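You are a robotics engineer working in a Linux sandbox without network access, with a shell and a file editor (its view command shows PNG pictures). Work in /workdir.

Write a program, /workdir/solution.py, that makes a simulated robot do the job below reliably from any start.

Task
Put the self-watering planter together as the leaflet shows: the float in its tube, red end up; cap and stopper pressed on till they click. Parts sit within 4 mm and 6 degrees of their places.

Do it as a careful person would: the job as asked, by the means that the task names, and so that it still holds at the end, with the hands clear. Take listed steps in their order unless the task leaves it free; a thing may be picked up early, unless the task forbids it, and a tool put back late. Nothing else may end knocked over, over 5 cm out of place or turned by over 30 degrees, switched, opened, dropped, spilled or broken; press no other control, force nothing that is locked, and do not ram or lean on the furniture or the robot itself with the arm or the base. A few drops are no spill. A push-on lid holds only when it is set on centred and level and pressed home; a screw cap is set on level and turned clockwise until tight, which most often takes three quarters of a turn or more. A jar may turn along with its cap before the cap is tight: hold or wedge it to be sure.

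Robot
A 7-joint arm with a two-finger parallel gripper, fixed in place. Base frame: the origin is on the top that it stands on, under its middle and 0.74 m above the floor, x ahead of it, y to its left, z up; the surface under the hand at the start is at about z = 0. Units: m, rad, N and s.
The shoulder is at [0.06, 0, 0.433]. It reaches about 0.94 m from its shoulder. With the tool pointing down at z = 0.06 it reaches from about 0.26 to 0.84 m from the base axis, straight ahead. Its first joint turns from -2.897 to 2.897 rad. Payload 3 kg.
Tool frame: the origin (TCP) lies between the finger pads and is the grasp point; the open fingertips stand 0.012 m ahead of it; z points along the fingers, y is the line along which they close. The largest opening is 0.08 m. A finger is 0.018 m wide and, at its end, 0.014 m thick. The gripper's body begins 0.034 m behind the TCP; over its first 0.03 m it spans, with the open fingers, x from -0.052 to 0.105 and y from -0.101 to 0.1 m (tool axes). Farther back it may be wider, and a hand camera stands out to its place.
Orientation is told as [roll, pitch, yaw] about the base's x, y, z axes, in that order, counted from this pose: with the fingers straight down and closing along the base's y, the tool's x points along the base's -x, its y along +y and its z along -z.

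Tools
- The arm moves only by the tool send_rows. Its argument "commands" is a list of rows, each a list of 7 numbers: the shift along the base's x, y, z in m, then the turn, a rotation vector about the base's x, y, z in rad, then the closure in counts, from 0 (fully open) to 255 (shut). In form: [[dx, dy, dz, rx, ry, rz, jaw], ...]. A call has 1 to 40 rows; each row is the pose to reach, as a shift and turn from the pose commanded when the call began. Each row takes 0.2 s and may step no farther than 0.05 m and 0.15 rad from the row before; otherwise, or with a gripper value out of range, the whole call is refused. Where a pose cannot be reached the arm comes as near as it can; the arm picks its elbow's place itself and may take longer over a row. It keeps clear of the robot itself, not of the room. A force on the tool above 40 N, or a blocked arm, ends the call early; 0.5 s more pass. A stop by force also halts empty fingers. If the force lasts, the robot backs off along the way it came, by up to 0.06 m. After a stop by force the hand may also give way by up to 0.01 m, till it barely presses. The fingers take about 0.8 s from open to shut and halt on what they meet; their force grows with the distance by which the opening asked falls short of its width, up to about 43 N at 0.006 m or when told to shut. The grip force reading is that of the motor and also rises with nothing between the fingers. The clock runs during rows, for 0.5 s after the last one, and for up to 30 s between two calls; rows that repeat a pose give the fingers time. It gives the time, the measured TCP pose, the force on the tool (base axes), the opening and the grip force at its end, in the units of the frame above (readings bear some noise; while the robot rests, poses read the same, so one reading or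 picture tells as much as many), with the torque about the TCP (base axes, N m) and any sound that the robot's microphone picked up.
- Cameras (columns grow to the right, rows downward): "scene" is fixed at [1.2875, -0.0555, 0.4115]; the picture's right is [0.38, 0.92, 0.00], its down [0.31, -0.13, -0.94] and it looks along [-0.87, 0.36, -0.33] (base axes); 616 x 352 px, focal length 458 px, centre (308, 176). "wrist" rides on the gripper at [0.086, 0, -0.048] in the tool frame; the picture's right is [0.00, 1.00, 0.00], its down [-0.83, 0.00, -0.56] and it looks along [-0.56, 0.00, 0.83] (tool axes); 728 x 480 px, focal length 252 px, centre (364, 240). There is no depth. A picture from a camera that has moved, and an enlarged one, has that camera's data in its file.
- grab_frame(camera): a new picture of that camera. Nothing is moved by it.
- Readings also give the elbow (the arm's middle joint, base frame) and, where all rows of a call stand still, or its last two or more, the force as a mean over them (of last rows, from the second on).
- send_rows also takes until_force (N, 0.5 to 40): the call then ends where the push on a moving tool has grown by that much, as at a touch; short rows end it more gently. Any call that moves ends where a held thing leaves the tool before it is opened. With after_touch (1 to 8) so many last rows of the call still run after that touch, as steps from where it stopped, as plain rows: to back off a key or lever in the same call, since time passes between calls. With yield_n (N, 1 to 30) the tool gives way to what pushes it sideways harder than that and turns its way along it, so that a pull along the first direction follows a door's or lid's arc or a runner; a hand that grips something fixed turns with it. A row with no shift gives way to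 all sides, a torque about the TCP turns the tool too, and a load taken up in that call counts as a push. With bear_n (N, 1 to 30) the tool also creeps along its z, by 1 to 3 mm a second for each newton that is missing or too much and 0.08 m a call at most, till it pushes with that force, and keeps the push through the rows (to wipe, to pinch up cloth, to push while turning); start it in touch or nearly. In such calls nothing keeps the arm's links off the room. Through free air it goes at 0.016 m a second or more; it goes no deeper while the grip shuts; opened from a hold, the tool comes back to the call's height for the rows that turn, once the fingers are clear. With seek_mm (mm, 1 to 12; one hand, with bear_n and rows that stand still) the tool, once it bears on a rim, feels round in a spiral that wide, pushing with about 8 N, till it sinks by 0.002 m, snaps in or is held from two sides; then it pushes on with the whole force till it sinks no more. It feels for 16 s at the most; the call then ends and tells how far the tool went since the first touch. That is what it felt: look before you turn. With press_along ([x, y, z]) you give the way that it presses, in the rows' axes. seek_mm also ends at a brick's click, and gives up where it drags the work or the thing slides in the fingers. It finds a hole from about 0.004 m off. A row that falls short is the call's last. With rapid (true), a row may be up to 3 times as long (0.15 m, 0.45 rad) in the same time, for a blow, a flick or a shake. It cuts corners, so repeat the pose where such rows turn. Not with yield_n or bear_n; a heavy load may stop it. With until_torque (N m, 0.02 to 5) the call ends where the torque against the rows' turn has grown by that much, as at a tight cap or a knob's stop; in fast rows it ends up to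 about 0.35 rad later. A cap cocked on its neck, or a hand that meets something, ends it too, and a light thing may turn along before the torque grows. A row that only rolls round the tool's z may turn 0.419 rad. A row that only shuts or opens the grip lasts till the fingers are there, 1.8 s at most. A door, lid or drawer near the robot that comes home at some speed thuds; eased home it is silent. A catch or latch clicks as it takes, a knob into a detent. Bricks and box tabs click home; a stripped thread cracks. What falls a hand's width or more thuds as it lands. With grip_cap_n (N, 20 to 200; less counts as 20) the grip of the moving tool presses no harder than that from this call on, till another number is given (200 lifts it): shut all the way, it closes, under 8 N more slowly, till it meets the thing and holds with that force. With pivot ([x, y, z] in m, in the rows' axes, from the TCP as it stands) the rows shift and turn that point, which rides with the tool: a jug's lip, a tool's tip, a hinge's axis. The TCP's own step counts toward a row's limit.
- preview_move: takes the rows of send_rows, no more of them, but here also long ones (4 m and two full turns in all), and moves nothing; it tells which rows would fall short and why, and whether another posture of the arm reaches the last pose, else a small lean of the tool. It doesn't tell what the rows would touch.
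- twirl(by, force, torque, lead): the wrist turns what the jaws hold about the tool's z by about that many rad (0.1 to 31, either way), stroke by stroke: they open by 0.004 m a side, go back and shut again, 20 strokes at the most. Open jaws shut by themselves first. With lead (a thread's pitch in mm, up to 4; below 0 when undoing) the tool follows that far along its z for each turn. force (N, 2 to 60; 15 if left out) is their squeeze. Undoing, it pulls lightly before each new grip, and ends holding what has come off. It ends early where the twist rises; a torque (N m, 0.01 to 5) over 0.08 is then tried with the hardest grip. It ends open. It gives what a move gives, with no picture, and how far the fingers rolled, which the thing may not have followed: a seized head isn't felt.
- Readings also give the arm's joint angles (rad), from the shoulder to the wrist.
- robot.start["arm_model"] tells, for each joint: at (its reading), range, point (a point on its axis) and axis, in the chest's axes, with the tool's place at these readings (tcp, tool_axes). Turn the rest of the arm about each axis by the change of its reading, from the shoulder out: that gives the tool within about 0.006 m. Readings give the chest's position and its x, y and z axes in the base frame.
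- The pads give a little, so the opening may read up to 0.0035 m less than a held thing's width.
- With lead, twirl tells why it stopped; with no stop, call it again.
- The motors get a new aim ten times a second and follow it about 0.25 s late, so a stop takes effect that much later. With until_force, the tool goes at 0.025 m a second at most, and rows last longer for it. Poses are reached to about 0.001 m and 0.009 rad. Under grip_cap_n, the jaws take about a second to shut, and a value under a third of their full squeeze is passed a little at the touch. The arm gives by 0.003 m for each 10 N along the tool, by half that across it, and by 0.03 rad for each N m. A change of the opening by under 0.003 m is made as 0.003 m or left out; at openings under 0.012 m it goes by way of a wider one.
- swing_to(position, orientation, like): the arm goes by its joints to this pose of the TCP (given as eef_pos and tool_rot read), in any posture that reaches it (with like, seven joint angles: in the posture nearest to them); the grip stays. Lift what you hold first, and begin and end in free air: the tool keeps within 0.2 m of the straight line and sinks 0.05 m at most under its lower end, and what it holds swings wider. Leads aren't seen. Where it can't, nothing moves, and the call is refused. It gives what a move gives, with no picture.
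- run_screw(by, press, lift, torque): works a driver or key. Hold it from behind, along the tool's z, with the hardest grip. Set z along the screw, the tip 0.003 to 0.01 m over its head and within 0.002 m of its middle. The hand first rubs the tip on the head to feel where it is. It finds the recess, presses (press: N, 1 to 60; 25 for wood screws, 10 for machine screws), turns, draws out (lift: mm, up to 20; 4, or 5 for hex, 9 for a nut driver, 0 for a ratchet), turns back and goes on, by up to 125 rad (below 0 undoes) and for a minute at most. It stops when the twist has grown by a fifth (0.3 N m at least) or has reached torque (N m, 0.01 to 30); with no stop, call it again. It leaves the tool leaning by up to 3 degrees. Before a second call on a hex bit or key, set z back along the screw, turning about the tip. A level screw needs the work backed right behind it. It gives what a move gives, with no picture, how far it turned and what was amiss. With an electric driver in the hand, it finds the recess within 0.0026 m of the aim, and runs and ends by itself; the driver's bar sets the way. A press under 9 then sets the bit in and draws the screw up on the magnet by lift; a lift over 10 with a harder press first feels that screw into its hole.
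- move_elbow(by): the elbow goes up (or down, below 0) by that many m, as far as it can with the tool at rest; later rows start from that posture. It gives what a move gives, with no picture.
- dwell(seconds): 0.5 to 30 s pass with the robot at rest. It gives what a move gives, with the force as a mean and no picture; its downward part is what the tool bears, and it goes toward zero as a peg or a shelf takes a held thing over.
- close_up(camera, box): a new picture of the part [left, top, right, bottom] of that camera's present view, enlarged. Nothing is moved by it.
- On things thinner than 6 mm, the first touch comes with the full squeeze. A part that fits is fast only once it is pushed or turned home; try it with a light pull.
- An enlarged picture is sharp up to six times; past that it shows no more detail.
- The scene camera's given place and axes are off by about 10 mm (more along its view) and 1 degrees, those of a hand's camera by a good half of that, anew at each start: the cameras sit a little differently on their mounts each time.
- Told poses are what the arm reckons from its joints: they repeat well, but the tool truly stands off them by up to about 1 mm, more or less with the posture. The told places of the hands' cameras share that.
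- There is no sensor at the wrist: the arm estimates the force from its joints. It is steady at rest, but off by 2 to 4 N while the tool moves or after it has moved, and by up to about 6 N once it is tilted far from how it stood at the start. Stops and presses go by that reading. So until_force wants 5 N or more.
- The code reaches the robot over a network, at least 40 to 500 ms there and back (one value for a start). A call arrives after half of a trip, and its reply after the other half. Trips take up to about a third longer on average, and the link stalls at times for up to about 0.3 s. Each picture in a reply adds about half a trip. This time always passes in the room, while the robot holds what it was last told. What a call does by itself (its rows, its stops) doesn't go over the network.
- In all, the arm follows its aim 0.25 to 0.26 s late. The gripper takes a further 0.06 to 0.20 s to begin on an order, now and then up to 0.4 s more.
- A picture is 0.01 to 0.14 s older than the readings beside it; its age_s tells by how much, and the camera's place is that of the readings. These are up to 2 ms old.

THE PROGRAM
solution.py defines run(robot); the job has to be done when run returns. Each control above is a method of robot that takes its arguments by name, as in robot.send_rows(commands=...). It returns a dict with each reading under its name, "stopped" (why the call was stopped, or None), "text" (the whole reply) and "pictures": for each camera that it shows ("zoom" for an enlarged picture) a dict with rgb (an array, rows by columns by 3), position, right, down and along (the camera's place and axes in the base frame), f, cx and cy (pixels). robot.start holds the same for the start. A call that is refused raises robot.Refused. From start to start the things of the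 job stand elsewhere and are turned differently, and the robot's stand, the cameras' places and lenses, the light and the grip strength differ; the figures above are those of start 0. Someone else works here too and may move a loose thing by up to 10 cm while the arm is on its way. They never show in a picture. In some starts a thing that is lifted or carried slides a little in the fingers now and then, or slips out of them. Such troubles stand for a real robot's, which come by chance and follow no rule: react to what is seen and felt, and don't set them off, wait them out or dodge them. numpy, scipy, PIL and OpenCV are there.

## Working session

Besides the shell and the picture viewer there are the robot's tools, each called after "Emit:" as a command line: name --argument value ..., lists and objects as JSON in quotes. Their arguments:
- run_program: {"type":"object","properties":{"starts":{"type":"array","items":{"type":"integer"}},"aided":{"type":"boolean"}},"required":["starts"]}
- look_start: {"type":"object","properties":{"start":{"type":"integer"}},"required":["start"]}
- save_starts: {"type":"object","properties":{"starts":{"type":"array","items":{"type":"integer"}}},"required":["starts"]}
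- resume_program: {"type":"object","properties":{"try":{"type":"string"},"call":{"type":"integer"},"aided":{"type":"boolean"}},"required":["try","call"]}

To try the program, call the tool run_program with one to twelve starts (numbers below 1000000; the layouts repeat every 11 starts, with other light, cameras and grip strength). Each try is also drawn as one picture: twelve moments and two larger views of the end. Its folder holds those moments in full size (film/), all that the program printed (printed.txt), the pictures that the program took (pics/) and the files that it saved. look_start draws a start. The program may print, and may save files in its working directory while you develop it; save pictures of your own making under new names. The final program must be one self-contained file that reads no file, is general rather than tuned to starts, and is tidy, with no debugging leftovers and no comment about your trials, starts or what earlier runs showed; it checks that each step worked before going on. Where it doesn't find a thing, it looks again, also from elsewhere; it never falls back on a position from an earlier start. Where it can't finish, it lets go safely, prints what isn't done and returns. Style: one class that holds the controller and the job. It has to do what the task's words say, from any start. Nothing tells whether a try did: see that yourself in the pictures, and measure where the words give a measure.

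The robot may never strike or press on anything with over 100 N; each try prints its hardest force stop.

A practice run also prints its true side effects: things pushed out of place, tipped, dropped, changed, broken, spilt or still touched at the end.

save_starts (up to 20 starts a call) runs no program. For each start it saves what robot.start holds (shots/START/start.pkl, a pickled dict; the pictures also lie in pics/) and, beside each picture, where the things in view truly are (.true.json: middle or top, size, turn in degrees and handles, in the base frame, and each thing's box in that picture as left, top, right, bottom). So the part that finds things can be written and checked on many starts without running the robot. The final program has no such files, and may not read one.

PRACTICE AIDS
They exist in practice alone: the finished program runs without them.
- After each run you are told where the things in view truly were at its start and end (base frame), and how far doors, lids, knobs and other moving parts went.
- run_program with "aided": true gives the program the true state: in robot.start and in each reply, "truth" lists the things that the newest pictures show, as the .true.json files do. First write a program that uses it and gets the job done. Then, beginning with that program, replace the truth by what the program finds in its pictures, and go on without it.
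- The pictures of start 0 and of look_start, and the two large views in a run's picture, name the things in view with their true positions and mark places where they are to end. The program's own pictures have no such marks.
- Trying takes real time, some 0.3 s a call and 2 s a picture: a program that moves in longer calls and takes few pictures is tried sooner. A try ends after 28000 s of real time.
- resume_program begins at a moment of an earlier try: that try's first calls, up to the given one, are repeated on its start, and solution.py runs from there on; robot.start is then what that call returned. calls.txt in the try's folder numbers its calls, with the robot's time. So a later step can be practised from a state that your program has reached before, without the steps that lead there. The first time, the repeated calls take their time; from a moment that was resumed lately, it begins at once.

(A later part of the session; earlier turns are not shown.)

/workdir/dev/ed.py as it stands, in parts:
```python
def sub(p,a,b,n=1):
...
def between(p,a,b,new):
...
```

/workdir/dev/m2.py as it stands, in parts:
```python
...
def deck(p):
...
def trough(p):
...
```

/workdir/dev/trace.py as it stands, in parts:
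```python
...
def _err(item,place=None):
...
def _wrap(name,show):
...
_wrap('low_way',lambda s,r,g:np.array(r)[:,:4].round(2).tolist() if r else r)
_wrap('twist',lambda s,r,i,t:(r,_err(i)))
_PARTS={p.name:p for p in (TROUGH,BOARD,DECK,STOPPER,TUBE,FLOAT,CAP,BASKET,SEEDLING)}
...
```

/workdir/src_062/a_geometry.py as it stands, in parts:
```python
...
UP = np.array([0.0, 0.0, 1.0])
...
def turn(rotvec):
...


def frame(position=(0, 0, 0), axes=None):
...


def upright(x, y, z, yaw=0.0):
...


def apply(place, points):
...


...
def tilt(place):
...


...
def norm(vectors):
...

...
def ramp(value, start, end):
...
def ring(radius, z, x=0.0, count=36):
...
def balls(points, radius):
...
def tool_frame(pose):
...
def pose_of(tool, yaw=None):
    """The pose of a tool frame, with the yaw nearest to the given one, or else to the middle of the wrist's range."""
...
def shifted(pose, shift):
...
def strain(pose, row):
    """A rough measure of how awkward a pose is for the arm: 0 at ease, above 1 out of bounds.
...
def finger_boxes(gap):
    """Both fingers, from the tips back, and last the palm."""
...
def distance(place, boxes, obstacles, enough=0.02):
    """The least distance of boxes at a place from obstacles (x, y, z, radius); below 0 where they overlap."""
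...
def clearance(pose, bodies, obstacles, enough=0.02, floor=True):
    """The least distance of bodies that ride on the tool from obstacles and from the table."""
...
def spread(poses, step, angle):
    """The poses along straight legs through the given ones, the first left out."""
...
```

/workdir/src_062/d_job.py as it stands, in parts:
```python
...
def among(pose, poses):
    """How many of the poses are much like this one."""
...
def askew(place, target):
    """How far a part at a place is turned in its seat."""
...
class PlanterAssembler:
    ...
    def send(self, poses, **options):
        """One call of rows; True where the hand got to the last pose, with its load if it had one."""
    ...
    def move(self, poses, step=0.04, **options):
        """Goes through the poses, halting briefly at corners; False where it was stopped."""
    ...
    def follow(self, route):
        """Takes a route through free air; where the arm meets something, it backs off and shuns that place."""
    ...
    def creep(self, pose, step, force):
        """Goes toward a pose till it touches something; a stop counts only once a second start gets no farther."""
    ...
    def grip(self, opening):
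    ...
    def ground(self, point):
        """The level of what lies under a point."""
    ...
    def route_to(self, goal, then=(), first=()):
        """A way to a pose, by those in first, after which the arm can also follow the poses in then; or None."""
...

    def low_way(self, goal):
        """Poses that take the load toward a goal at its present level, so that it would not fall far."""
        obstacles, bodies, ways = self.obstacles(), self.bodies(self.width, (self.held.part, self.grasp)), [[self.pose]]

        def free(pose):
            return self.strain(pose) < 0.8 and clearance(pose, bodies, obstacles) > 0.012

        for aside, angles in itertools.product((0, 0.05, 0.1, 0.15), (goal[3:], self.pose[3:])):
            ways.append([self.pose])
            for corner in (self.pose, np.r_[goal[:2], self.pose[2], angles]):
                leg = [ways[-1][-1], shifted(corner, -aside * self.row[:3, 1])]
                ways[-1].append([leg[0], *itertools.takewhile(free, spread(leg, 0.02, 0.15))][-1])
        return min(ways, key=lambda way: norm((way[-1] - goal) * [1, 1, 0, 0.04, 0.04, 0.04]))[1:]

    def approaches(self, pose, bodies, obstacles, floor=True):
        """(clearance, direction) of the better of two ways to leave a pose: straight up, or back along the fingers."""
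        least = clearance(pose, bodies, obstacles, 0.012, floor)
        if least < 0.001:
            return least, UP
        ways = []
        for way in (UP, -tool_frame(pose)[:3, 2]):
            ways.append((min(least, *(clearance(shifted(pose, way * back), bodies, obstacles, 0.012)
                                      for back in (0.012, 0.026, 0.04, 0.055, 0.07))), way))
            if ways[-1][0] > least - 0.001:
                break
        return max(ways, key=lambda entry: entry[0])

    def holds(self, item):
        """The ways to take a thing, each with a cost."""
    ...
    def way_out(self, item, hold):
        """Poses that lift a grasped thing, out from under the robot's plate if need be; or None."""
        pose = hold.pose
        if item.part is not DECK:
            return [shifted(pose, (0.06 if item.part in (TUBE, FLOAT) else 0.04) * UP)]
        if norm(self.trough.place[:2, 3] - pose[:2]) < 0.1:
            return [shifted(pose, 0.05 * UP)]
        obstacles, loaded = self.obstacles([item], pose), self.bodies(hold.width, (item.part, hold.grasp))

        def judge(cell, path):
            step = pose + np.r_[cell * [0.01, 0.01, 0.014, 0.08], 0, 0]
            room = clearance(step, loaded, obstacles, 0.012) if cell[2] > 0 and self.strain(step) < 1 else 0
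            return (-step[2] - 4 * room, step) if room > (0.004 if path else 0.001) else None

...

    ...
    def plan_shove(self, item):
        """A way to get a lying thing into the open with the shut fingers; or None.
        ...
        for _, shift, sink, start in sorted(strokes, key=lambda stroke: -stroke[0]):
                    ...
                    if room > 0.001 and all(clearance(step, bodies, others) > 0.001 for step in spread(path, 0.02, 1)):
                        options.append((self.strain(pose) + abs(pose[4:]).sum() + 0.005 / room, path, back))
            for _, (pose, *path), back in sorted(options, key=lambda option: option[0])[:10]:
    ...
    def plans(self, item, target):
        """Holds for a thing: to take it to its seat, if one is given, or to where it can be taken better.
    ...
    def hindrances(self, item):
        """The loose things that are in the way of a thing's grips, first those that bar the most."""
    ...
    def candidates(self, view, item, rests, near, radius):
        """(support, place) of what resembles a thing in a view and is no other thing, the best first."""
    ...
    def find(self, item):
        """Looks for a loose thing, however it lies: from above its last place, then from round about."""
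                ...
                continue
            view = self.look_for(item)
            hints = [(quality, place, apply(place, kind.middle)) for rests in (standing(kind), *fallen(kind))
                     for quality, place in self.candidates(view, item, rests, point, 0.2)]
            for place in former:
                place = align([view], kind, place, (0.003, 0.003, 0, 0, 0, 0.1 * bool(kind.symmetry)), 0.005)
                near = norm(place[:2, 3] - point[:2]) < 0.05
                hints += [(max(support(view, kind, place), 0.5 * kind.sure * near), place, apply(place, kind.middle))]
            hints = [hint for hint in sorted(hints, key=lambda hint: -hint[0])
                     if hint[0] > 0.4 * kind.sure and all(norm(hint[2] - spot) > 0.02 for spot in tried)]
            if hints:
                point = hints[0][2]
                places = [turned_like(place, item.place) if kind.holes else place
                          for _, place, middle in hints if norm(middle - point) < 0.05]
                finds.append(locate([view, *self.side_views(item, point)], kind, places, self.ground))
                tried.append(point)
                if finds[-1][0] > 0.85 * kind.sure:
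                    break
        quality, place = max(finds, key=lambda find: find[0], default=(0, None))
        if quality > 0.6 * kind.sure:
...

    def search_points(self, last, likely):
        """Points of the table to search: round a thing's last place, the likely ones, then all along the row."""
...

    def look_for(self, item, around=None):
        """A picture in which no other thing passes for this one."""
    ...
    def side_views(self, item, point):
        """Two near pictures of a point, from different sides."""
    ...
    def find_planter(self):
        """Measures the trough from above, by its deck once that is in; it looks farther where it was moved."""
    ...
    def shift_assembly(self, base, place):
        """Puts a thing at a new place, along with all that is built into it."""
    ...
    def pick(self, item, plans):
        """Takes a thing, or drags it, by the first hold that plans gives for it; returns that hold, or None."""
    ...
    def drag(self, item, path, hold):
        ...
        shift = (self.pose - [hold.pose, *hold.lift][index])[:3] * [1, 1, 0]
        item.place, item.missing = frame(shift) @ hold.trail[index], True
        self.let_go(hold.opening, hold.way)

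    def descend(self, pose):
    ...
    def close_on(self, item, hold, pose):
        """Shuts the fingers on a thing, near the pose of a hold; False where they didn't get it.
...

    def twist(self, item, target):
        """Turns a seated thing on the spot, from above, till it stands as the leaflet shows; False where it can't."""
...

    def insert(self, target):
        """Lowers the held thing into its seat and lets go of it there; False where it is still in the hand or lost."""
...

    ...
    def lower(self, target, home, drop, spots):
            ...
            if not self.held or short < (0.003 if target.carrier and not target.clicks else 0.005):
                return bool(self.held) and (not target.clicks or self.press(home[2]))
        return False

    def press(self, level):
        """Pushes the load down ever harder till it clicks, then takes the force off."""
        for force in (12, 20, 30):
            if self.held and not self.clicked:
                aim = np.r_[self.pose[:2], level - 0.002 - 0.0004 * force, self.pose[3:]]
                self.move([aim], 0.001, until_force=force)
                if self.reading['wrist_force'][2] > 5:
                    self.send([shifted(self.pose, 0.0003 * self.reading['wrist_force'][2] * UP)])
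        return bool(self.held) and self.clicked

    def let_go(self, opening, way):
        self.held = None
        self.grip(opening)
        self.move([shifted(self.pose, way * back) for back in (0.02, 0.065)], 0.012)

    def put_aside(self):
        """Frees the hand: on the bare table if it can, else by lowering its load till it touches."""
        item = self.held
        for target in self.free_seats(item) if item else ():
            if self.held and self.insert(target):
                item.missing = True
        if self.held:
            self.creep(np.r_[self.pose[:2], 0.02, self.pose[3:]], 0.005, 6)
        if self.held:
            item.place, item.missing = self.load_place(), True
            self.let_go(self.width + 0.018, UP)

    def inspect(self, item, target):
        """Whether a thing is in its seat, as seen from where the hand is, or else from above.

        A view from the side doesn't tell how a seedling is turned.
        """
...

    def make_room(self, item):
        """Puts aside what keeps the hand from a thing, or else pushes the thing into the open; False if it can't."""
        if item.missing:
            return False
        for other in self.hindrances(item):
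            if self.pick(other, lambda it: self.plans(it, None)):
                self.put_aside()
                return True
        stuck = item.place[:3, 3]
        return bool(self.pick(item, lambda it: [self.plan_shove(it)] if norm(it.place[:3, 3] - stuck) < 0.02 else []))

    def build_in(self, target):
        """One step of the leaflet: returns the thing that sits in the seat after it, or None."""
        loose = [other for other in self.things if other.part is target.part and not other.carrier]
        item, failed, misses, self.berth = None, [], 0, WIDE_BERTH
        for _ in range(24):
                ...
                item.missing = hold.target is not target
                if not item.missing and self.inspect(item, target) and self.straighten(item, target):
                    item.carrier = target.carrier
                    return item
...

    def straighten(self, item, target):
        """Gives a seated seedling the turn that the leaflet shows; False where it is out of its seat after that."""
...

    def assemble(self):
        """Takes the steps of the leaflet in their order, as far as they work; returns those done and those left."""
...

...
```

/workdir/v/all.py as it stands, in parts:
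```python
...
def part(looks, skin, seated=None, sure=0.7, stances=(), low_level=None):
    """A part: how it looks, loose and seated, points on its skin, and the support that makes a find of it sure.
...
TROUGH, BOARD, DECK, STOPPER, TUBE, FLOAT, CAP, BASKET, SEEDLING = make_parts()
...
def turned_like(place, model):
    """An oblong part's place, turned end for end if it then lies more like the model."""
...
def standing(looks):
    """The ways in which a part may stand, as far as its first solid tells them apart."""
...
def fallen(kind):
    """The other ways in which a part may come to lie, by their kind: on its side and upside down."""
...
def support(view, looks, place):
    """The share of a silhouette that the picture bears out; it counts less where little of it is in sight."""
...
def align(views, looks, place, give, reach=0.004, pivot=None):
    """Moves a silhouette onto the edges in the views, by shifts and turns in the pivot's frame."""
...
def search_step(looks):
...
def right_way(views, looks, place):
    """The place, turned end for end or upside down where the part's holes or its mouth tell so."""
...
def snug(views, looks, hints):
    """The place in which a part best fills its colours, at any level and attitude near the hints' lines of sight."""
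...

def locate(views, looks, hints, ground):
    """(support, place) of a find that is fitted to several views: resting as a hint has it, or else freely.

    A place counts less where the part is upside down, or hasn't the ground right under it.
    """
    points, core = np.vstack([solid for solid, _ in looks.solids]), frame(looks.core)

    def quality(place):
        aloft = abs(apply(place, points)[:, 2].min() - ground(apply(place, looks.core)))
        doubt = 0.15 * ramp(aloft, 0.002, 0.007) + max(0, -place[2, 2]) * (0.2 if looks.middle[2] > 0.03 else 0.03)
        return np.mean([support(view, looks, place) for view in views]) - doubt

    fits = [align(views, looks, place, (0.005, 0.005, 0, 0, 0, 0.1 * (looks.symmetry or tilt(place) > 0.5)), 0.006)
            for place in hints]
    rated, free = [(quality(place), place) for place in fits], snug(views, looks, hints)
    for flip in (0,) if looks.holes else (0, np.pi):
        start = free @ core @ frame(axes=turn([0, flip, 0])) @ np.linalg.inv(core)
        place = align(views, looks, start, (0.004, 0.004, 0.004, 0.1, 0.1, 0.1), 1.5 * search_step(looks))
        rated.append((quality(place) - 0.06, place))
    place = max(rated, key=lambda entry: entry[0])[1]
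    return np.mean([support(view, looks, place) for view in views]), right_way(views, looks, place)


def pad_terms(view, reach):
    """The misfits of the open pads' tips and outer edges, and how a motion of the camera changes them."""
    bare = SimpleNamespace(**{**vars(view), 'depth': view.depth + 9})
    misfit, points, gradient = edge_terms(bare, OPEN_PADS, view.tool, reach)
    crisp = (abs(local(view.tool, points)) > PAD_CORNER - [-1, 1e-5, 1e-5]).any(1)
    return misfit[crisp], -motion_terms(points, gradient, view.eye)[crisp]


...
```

View /workdir/runs/063_start241/film.png

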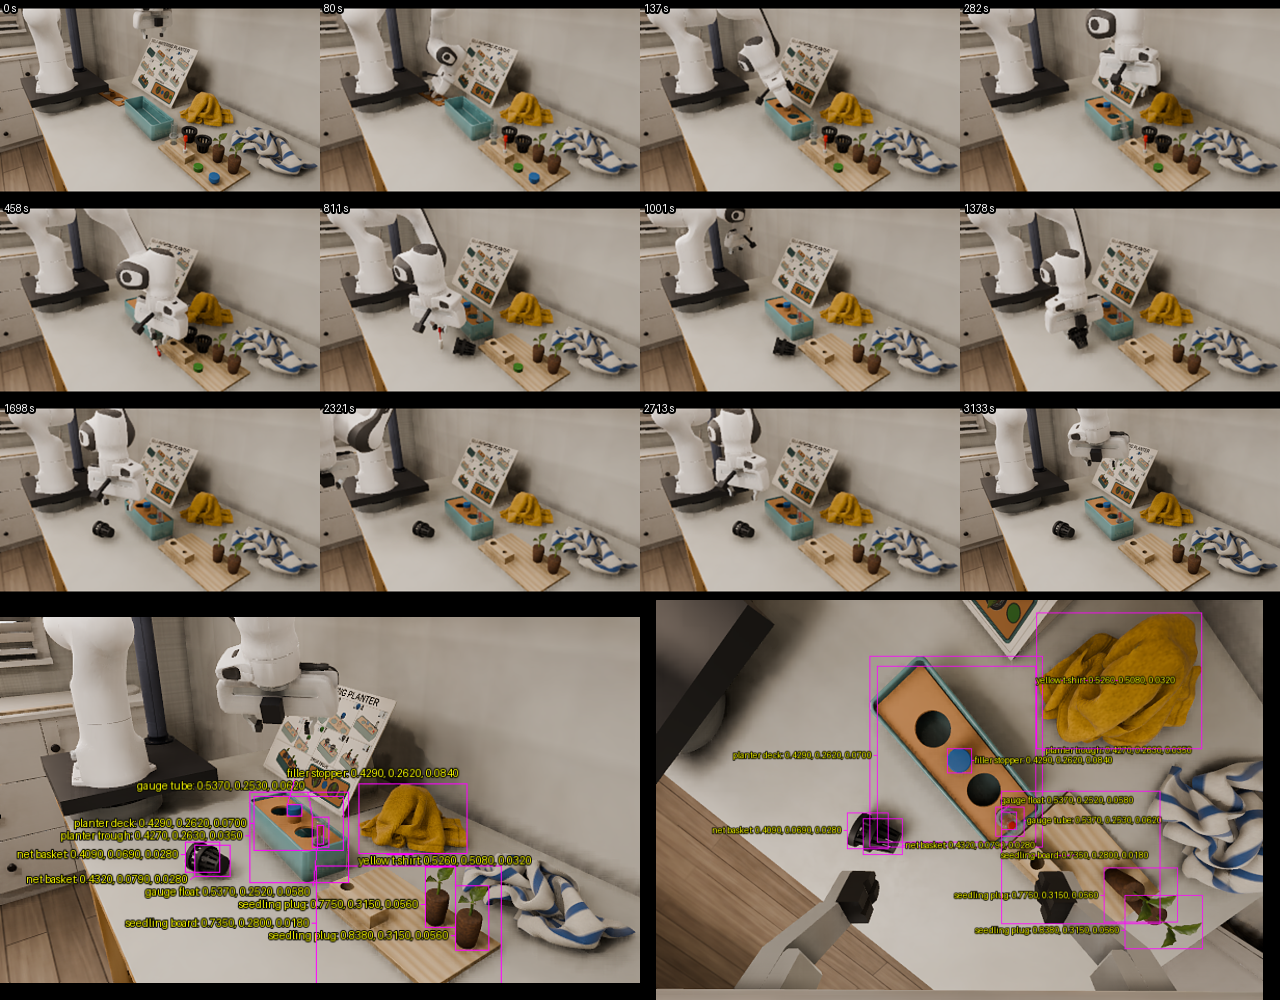

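```bash
cd /workdir && cat > /tmp/e.py <<'EOF'
exec(open('dev/ed.py').read())
# A: press with the fingertips
sub(D, """                return bool(self.held) and (not target.clicks or self.press(home[2]))
        return False
""", """                if self.held and target.clicks:
                    self.press(home[2])
                return bool(self.held)
        return False
""")
between(D, "    def press(self, level):", "    def let_go(", '''    def press(self, level):
        """Pushes down ever harder, from about that level, till something clicks; then takes the force off."""
        load = self.held
        for force in (12, 20, 30):
            if self.held is load and not self.clicked:
                aim = np.r_[self.pose[:2], level - 0.002 - 0.0004 * force, self.pose[3:]]
                self.move([aim], 0.001, until_force=force)
                if self.reading['wrist_force'][2] > 5:
                    self.send([shifted(self.pose, 0.0003 * self.reading['wrist_force'][2] * UP)])

    def press_home(self, item):
        """Presses on a part that hasn't clicked in the grip with the shut fingertips; False where it stays too high."""
        top = apply(item.place, item.part.bounds[0].sum(0) * UP) + finger_boxes(0)[0, :, 2].sum() * UP
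        for spin in np.arange(8) * np.pi / 4:
            pose = pose_of(tool_frame(np.r_[top, self.pose[3] + spin, 0, 0]))
            route = not self.clicked and self.route_to(shifted(pose, 0.03 * UP), [pose])
            if route and self.follow(route):
                self.grip(0)
                self.creep(shifted(pose, -0.003 * UP), 0.0025, 6)
                self.press(self.pose[2])
                proud = self.pose[2] - pose[2]
                self.move([route[-1]], 0.012)
                if proud > 0.005 and not self.clicked:
                    item.place = frame(proud * UP) @ item.place
                    return False
                break
        if not self.clicked:
            print(f'Not sure: the {item.part.name} sits in its place, but was not heard to click.')
        return True

''')
sub(D, """                if not item.missing and self.inspect(item, target) and self.straighten(item, target):
""", """                if not item.missing and self.inspect(item, target) and self.finish(item, target):
""")
between(D, "    def straighten(self, item, target):", "    def assemble(", '''    def finish(self, item, target):
        """Gives a seated part its click, or a seedling the turn that the leaflet shows; False where it isn't seated."""
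        for _ in range(3 * (item.part is SEEDLING)):
            angle = -askew(item.place, target)
            if abs(angle) < 0.07 or not self.nudge(item, np.array([0, 0, 0, angle, 0, 0]), [item]):
                break
            if not self.inspect(item, target):
                return False
        return not target.clicks or self.press_home(item)

''')
sub(D, "self.inspect(item, target) and self.straighten(item, target)", "self.inspect(item, target) and self.finish(item, target)")
# E: nudge, draw the planter away
between(D, "    def twist(self, item, target):", "    def insert(", '''    def nudge(self, handle, change, moved):
        """Grips a seated thing from above and changes the hand's pose a little; False where there is no room for it.

        moved are the things that go along, first the one that carries the others.
        """
        obstacles, options = self.obstacles(moved, handle.place[:3, 3]), []
        for hold in self.holds(handle):
            poses = spread([hold.pose, hold.pose + change], 0.02, 0.1)
            room = min(clearance(pose, self.bodies(hold.opening if pose is poses[-1] else hold.width), obstacles, 0.012)
                       for pose in poses)
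            if abs(hold.pose[4:]).max() < 0.3 and room > 0.001 and self.strain(poses[-1]) < 1:
                options.append((hold.cost + 0.012 / room, hold, poses[-1]))
        for _, hold, end in sorted(options, key=lambda option: option[0])[:8]:
            route = self.route_to(hold.hover, [hold.pose, end])
            if route:
                self.grip(hold.opening)
                if self.follow(route) and self.descend(hold.pose) and self.close_on(handle, hold, hold.pose):
                    self.move([end], 0.005, until_force=10)
                    *shift, _, angle = (self.pose - hold.pose)[:4]
                    self.shift_assembly(moved[0], frame((*shift, 0)) @ moved[0].place @ upright(0, 0, 0, angle))
                self.let_go(hold.opening, hold.way)
                return True
        return False

    def draw_planter_from(self, item):
        """Draws the planter by its neck a little way from a thing that lies close to it; False where that is no help."""
        planter = [self.trough] + [other for other in self.things if other.carrier]
        skin, others = balls(apply(item.place, item.part.skin), 0.0), self.obstacles(planter)

        def gap(shift, obstacles=skin):
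            return distance(frame(shift) @ self.trough.place, TROUGH.bounds, obstacles, 0.1)

        shifts = [shift for shift in ring(0.045, 0, count=12)
                  if gap(shift, others) > min(gap(0 * UP, others), 0.01) and gap(shift) > gap(0 * UP) + 0.025]
        if not self.deck.carrier or gap(0 * UP) > 0.03 or not shifts:
            return False
        handle = self.stopper if self.stopper.carrier else self.deck
        return self.nudge(handle, np.r_[max(shifts, key=gap), 0, 0, 0], planter) and self.find_planter()

''')
between(D, "    def make_room(self, item):", "    def build_in(", '''    def make_room(self, item):
        """Moves what keeps the hand from a thing, or else pushes the thing into the open; False if it can't."""
        if item.missing:
            return False
        if self.draw_planter_from(item):
            return True
        for other in self.hindrances(item):
            if self.pick(other, lambda it: self.plans(it, None)):
                self.put_aside()
                self.find(other)
                return True
        stuck = item.place[:3, 3]
        return bool(self.pick(item, lambda it: [self.plan_shove(it)] if norm(it.place[:3, 3] - stuck) < 0.02 else []))

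''')
# shoves are varied
sub(D, """                        options.append((self.strain(pose) + abs(pose[4:]).sum() + 0.005 / room, path, back))""",
"""                        cost = self.strain(pose) + abs(pose[4:]).sum() + 0.005 / room + among(pose, self.fumbles)
                        options.append((cost, path, back))""")
sub(D, """        item.place, item.missing = frame(shift) @ hold.trail[index], True
""", """        item.place, item.missing = frame(shift) @ hold.trail[index], True
        self.fumbles.append(hold.pose)
""")
# D: low carry
sub(D, "(0.06 if item.part in (TUBE, FLOAT) else 0.04) * UP", "(0.045 if item.part in (TUBE, FLOAT) else 0.018) * UP")
between(D, "    def low_way(self, goal):", "    def approaches(", '''    def low_way(self, goal):
        """Poses that take the load toward a goal at about its present level, so that it would not fall far."""
        obstacles, bodies, ways = self.obstacles(), self.bodies(self.width, (self.held.part, self.grasp)), [[self.pose]]

        def free(pose):
            return self.strain(pose) < 0.8 and clearance(pose, bodies, obstacles) > 0.012

        def cost(way):
            return norm((way[-1] - goal) * [1, 1, 0, 0.04, 0.04, 0.04]) + 2 * way[-1][2]

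        for rise, aside, angles in itertools.product((0, 0.02), (0, 0.05, 0.1, 0.15), (goal[3:], self.pose[3:])):
            start = shifted(self.pose, rise * UP)
            ways.append([self.pose, start])
            for corner in (start, np.r_[goal[:2], start[2], angles]):
                leg = [ways[-1][-1], shifted(corner, -aside * self.row[:3, 1])]
                ways[-1].append([leg[0], *itertools.takewhile(free, spread(leg, 0.02, 0.15))][-1])
        return min(ways, key=cost)[1:]

''')
# B: find
between(D, "            view = self.look_for(item)\n            hints", "        quality, place = max(finds", '''            view = self.look_for(item)
            hints = self.hints(view, item, point, 0.2)
            for place in former:
                place = align([view], kind, place, (0.003, 0.003, 0, 0, 0, 0.1 * bool(kind.symmetry)), 0.005)
                near = norm(place[:2, 3] - point[:2]) < 0.05
                hints += [(max(support(view, kind, place), 0.5 * kind.sure * near), place, apply(place, kind.middle))]
            hints = [hint for hint in hints if all(norm(hint[2] - spot) > 0.02 for spot in tried)]
            quality, _, point = max(hints, key=lambda hint: hint[0], default=(0, None, None))
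            if quality > 0.4 * kind.sure:
                sides = self.side_views(item, point)
                hints += [hint for side in sides for hint in self.hints(side, item, point, 0.03)]
                places = [turned_like(place, item.place) if kind.holes else place for quality, place, middle in hints
                          if quality > 0.4 * kind.sure and norm(middle - point) < 0.05]
                finds.append(locate([view, *sides], kind, places, self.ground))
                tried.append(point)
                if finds[-1][0] > 0.85 * kind.sure:
                    break
''')
sub(D, """    def search_points(self, last, likely):""", '''    def hints(self, view, item, near, radius):
        """(support, place, middle) of all in a view that resembles a thing, standing or fallen."""
        return [(quality, place, apply(place, item.part.middle)) for rests in (standing(item.part), *fallen(item.part))
                for quality, place in self.candidates(view, item, rests, near, radius)]

    def search_points(self, last, likely):''')
between(C, "def locate(views, looks, hints, ground):", "def pad_terms(", '''def locate(views, looks, hints, ground):
    """(support, place) of a find that is fitted to several views: resting as a hint has it, or else freely.

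    A place counts less where the part is upside down or hasn't the ground right under it, and one view counts half.
    """
    points, core = np.vstack([solid for solid, _ in looks.solids]), frame(looks.core)

    def evidence(place):
        sunk = ramp(apply(place, points)[:, 2].min(), -0.005, -0.015)
        return sum(support(view, looks, place) for view in views) / max(len(views), 2) - 0.3 * sunk

    def quality(place):
        aloft = abs(apply(place, points)[:, 2].min() - ground(apply(place, looks.core)))
        doubt = 0.15 * ramp(aloft, 0.002, 0.007) + max(0, -place[2, 2]) * (0.2 if looks.middle[2] > 0.03 else 0.03)
        return evidence(place) - doubt

    fits = [align(views, looks, place, (0.005, 0.005, 0, 0, 0, 0.1 * (looks.symmetry or tilt(place) > 0.5)), 0.006)
            for place in hints]
    rated, free = [(quality(place), place) for place in fits], snug(views, looks, hints)
    for flip in (0,) if looks.holes else (0, np.pi):
        start = free @ core @ frame(axes=turn([0, flip, 0])) @ np.linalg.inv(core)
        place = align(views, looks, start, (0.004, 0.004, 0.004, 0.1, 0.1, 0.1), 1.5 * search_step(looks))
        rated.append((quality(place) - 0.06, place))
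    place = max(rated, key=lambda entry: entry[0])[1]
    return evidence(place), right_way(views, looks, place)


''')
sub(T, "_wrap('twist',lambda s,r,i,t:(r,_err(i)))", "_wrap('nudge',lambda s,r,i,c,m:(r,c,_err(m[0])))\n_wrap('press_home',lambda s,r,i:(r,s.clicked))")
EOF
python3 /tmp/e.py && awk 'length>120 {print FILENAME": "FNR}' src/*.py; ./mk.sh; sed -n 68,71p src/a_geometry.py; sed -n 268,276p src/a_geometry.py; grep -n "twist\|straighten" src/d_job.py
```

```text
src/d_job.py: 926
2304 solution.py
def ramp(value, start, end):
    return np.clip((value - start) / (end - start), 0, 1)


def spread(poses, step, angle):
    """The poses along straight legs through the given ones, the first left out."""
    out = []
    for a, b in itertools.pairwise(poses):
        count = np.ceil(max(norm(b[:3] - a[:3]) / step, abs(b[3:] - a[3:]).sum() / angle, 1))
        out.extend(np.linspace(a, b, int(count) + 1)[1:])
    return out
```

```bash
cd /workdir && cat mk.sh && wc -l src/*.py && awk 'length>120 {print FILENAME": "FNR}' src/*.py && cat dev/drops.txt && ls dev
```

```text
#!/bin/sh
cd /workdir
if [ "$1" = final ]; then cat src/*.py > solution.py; else cat src/*.py dev/trace.py > solution.py; fi
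python3 -m py_compile solution.py && wc -l solution.py
   303 src/a_geometry.py
   249 src/b_parts.py
   470 src/c_vision.py
  1167 src/d_job.py
  2189 total
src/d_job.py: 926
dict(tube=[R()],float=[R()],cap=[R()],basket=[R()],seedling=[-1,R()])
base.py
bench.py
crop.py
drops.txt
e1.py
e2.py
e3.py
e4.py
e5.py
e6.py
e7.py
ed.py
exp1.py
exp_head.py
k.sh
last_dev.py
leaf_fit.py
lib.py
m1.py
m2.py
m3.py
m4.py
map.py
mount_truth.py
mv.py
off.py
pad_fit.py
pad_view.py
pics.py
probe8.py
recal.py
resume.txt
room.py
s.sh
seed_eval.py
seed_views.py
show.py
slides.py
slips.py
sum.py
t1.py
t10.py
t11.py
t12.py
t13.py
t14.py
t15.py
t16.py
t17.py
t18.py
t19.py
t2.py
t20.py
t21.py
t22.py
t23.py
t24.py
t25.py
t26.py
t27.py
t28.py
t29.py
t3.py
t30.py
t31.py
t32.py
t33.py
t34.py
t35.py
t36.py
t37.py
t38.py
t39.py
t4.py
t40.py
t41.py
t42.py
t43.py
t44.py
t45.py
t46.py
t47.py
t48.py
t49.py
t5.py
t50.py
t51.py
t52.py
t53.py
t54.py
t55.py
t6.py
t60.py
t61.py
t62.py
t63.py
t64.py
t65.py
t66.py
t67.py
t68.py
t69.py
t7.py
t70.py
t71.py
t72.py
t8.py
t80.py
t81.py
t9.py
tr.sh
trace.py
trace.txt
v.sh
```

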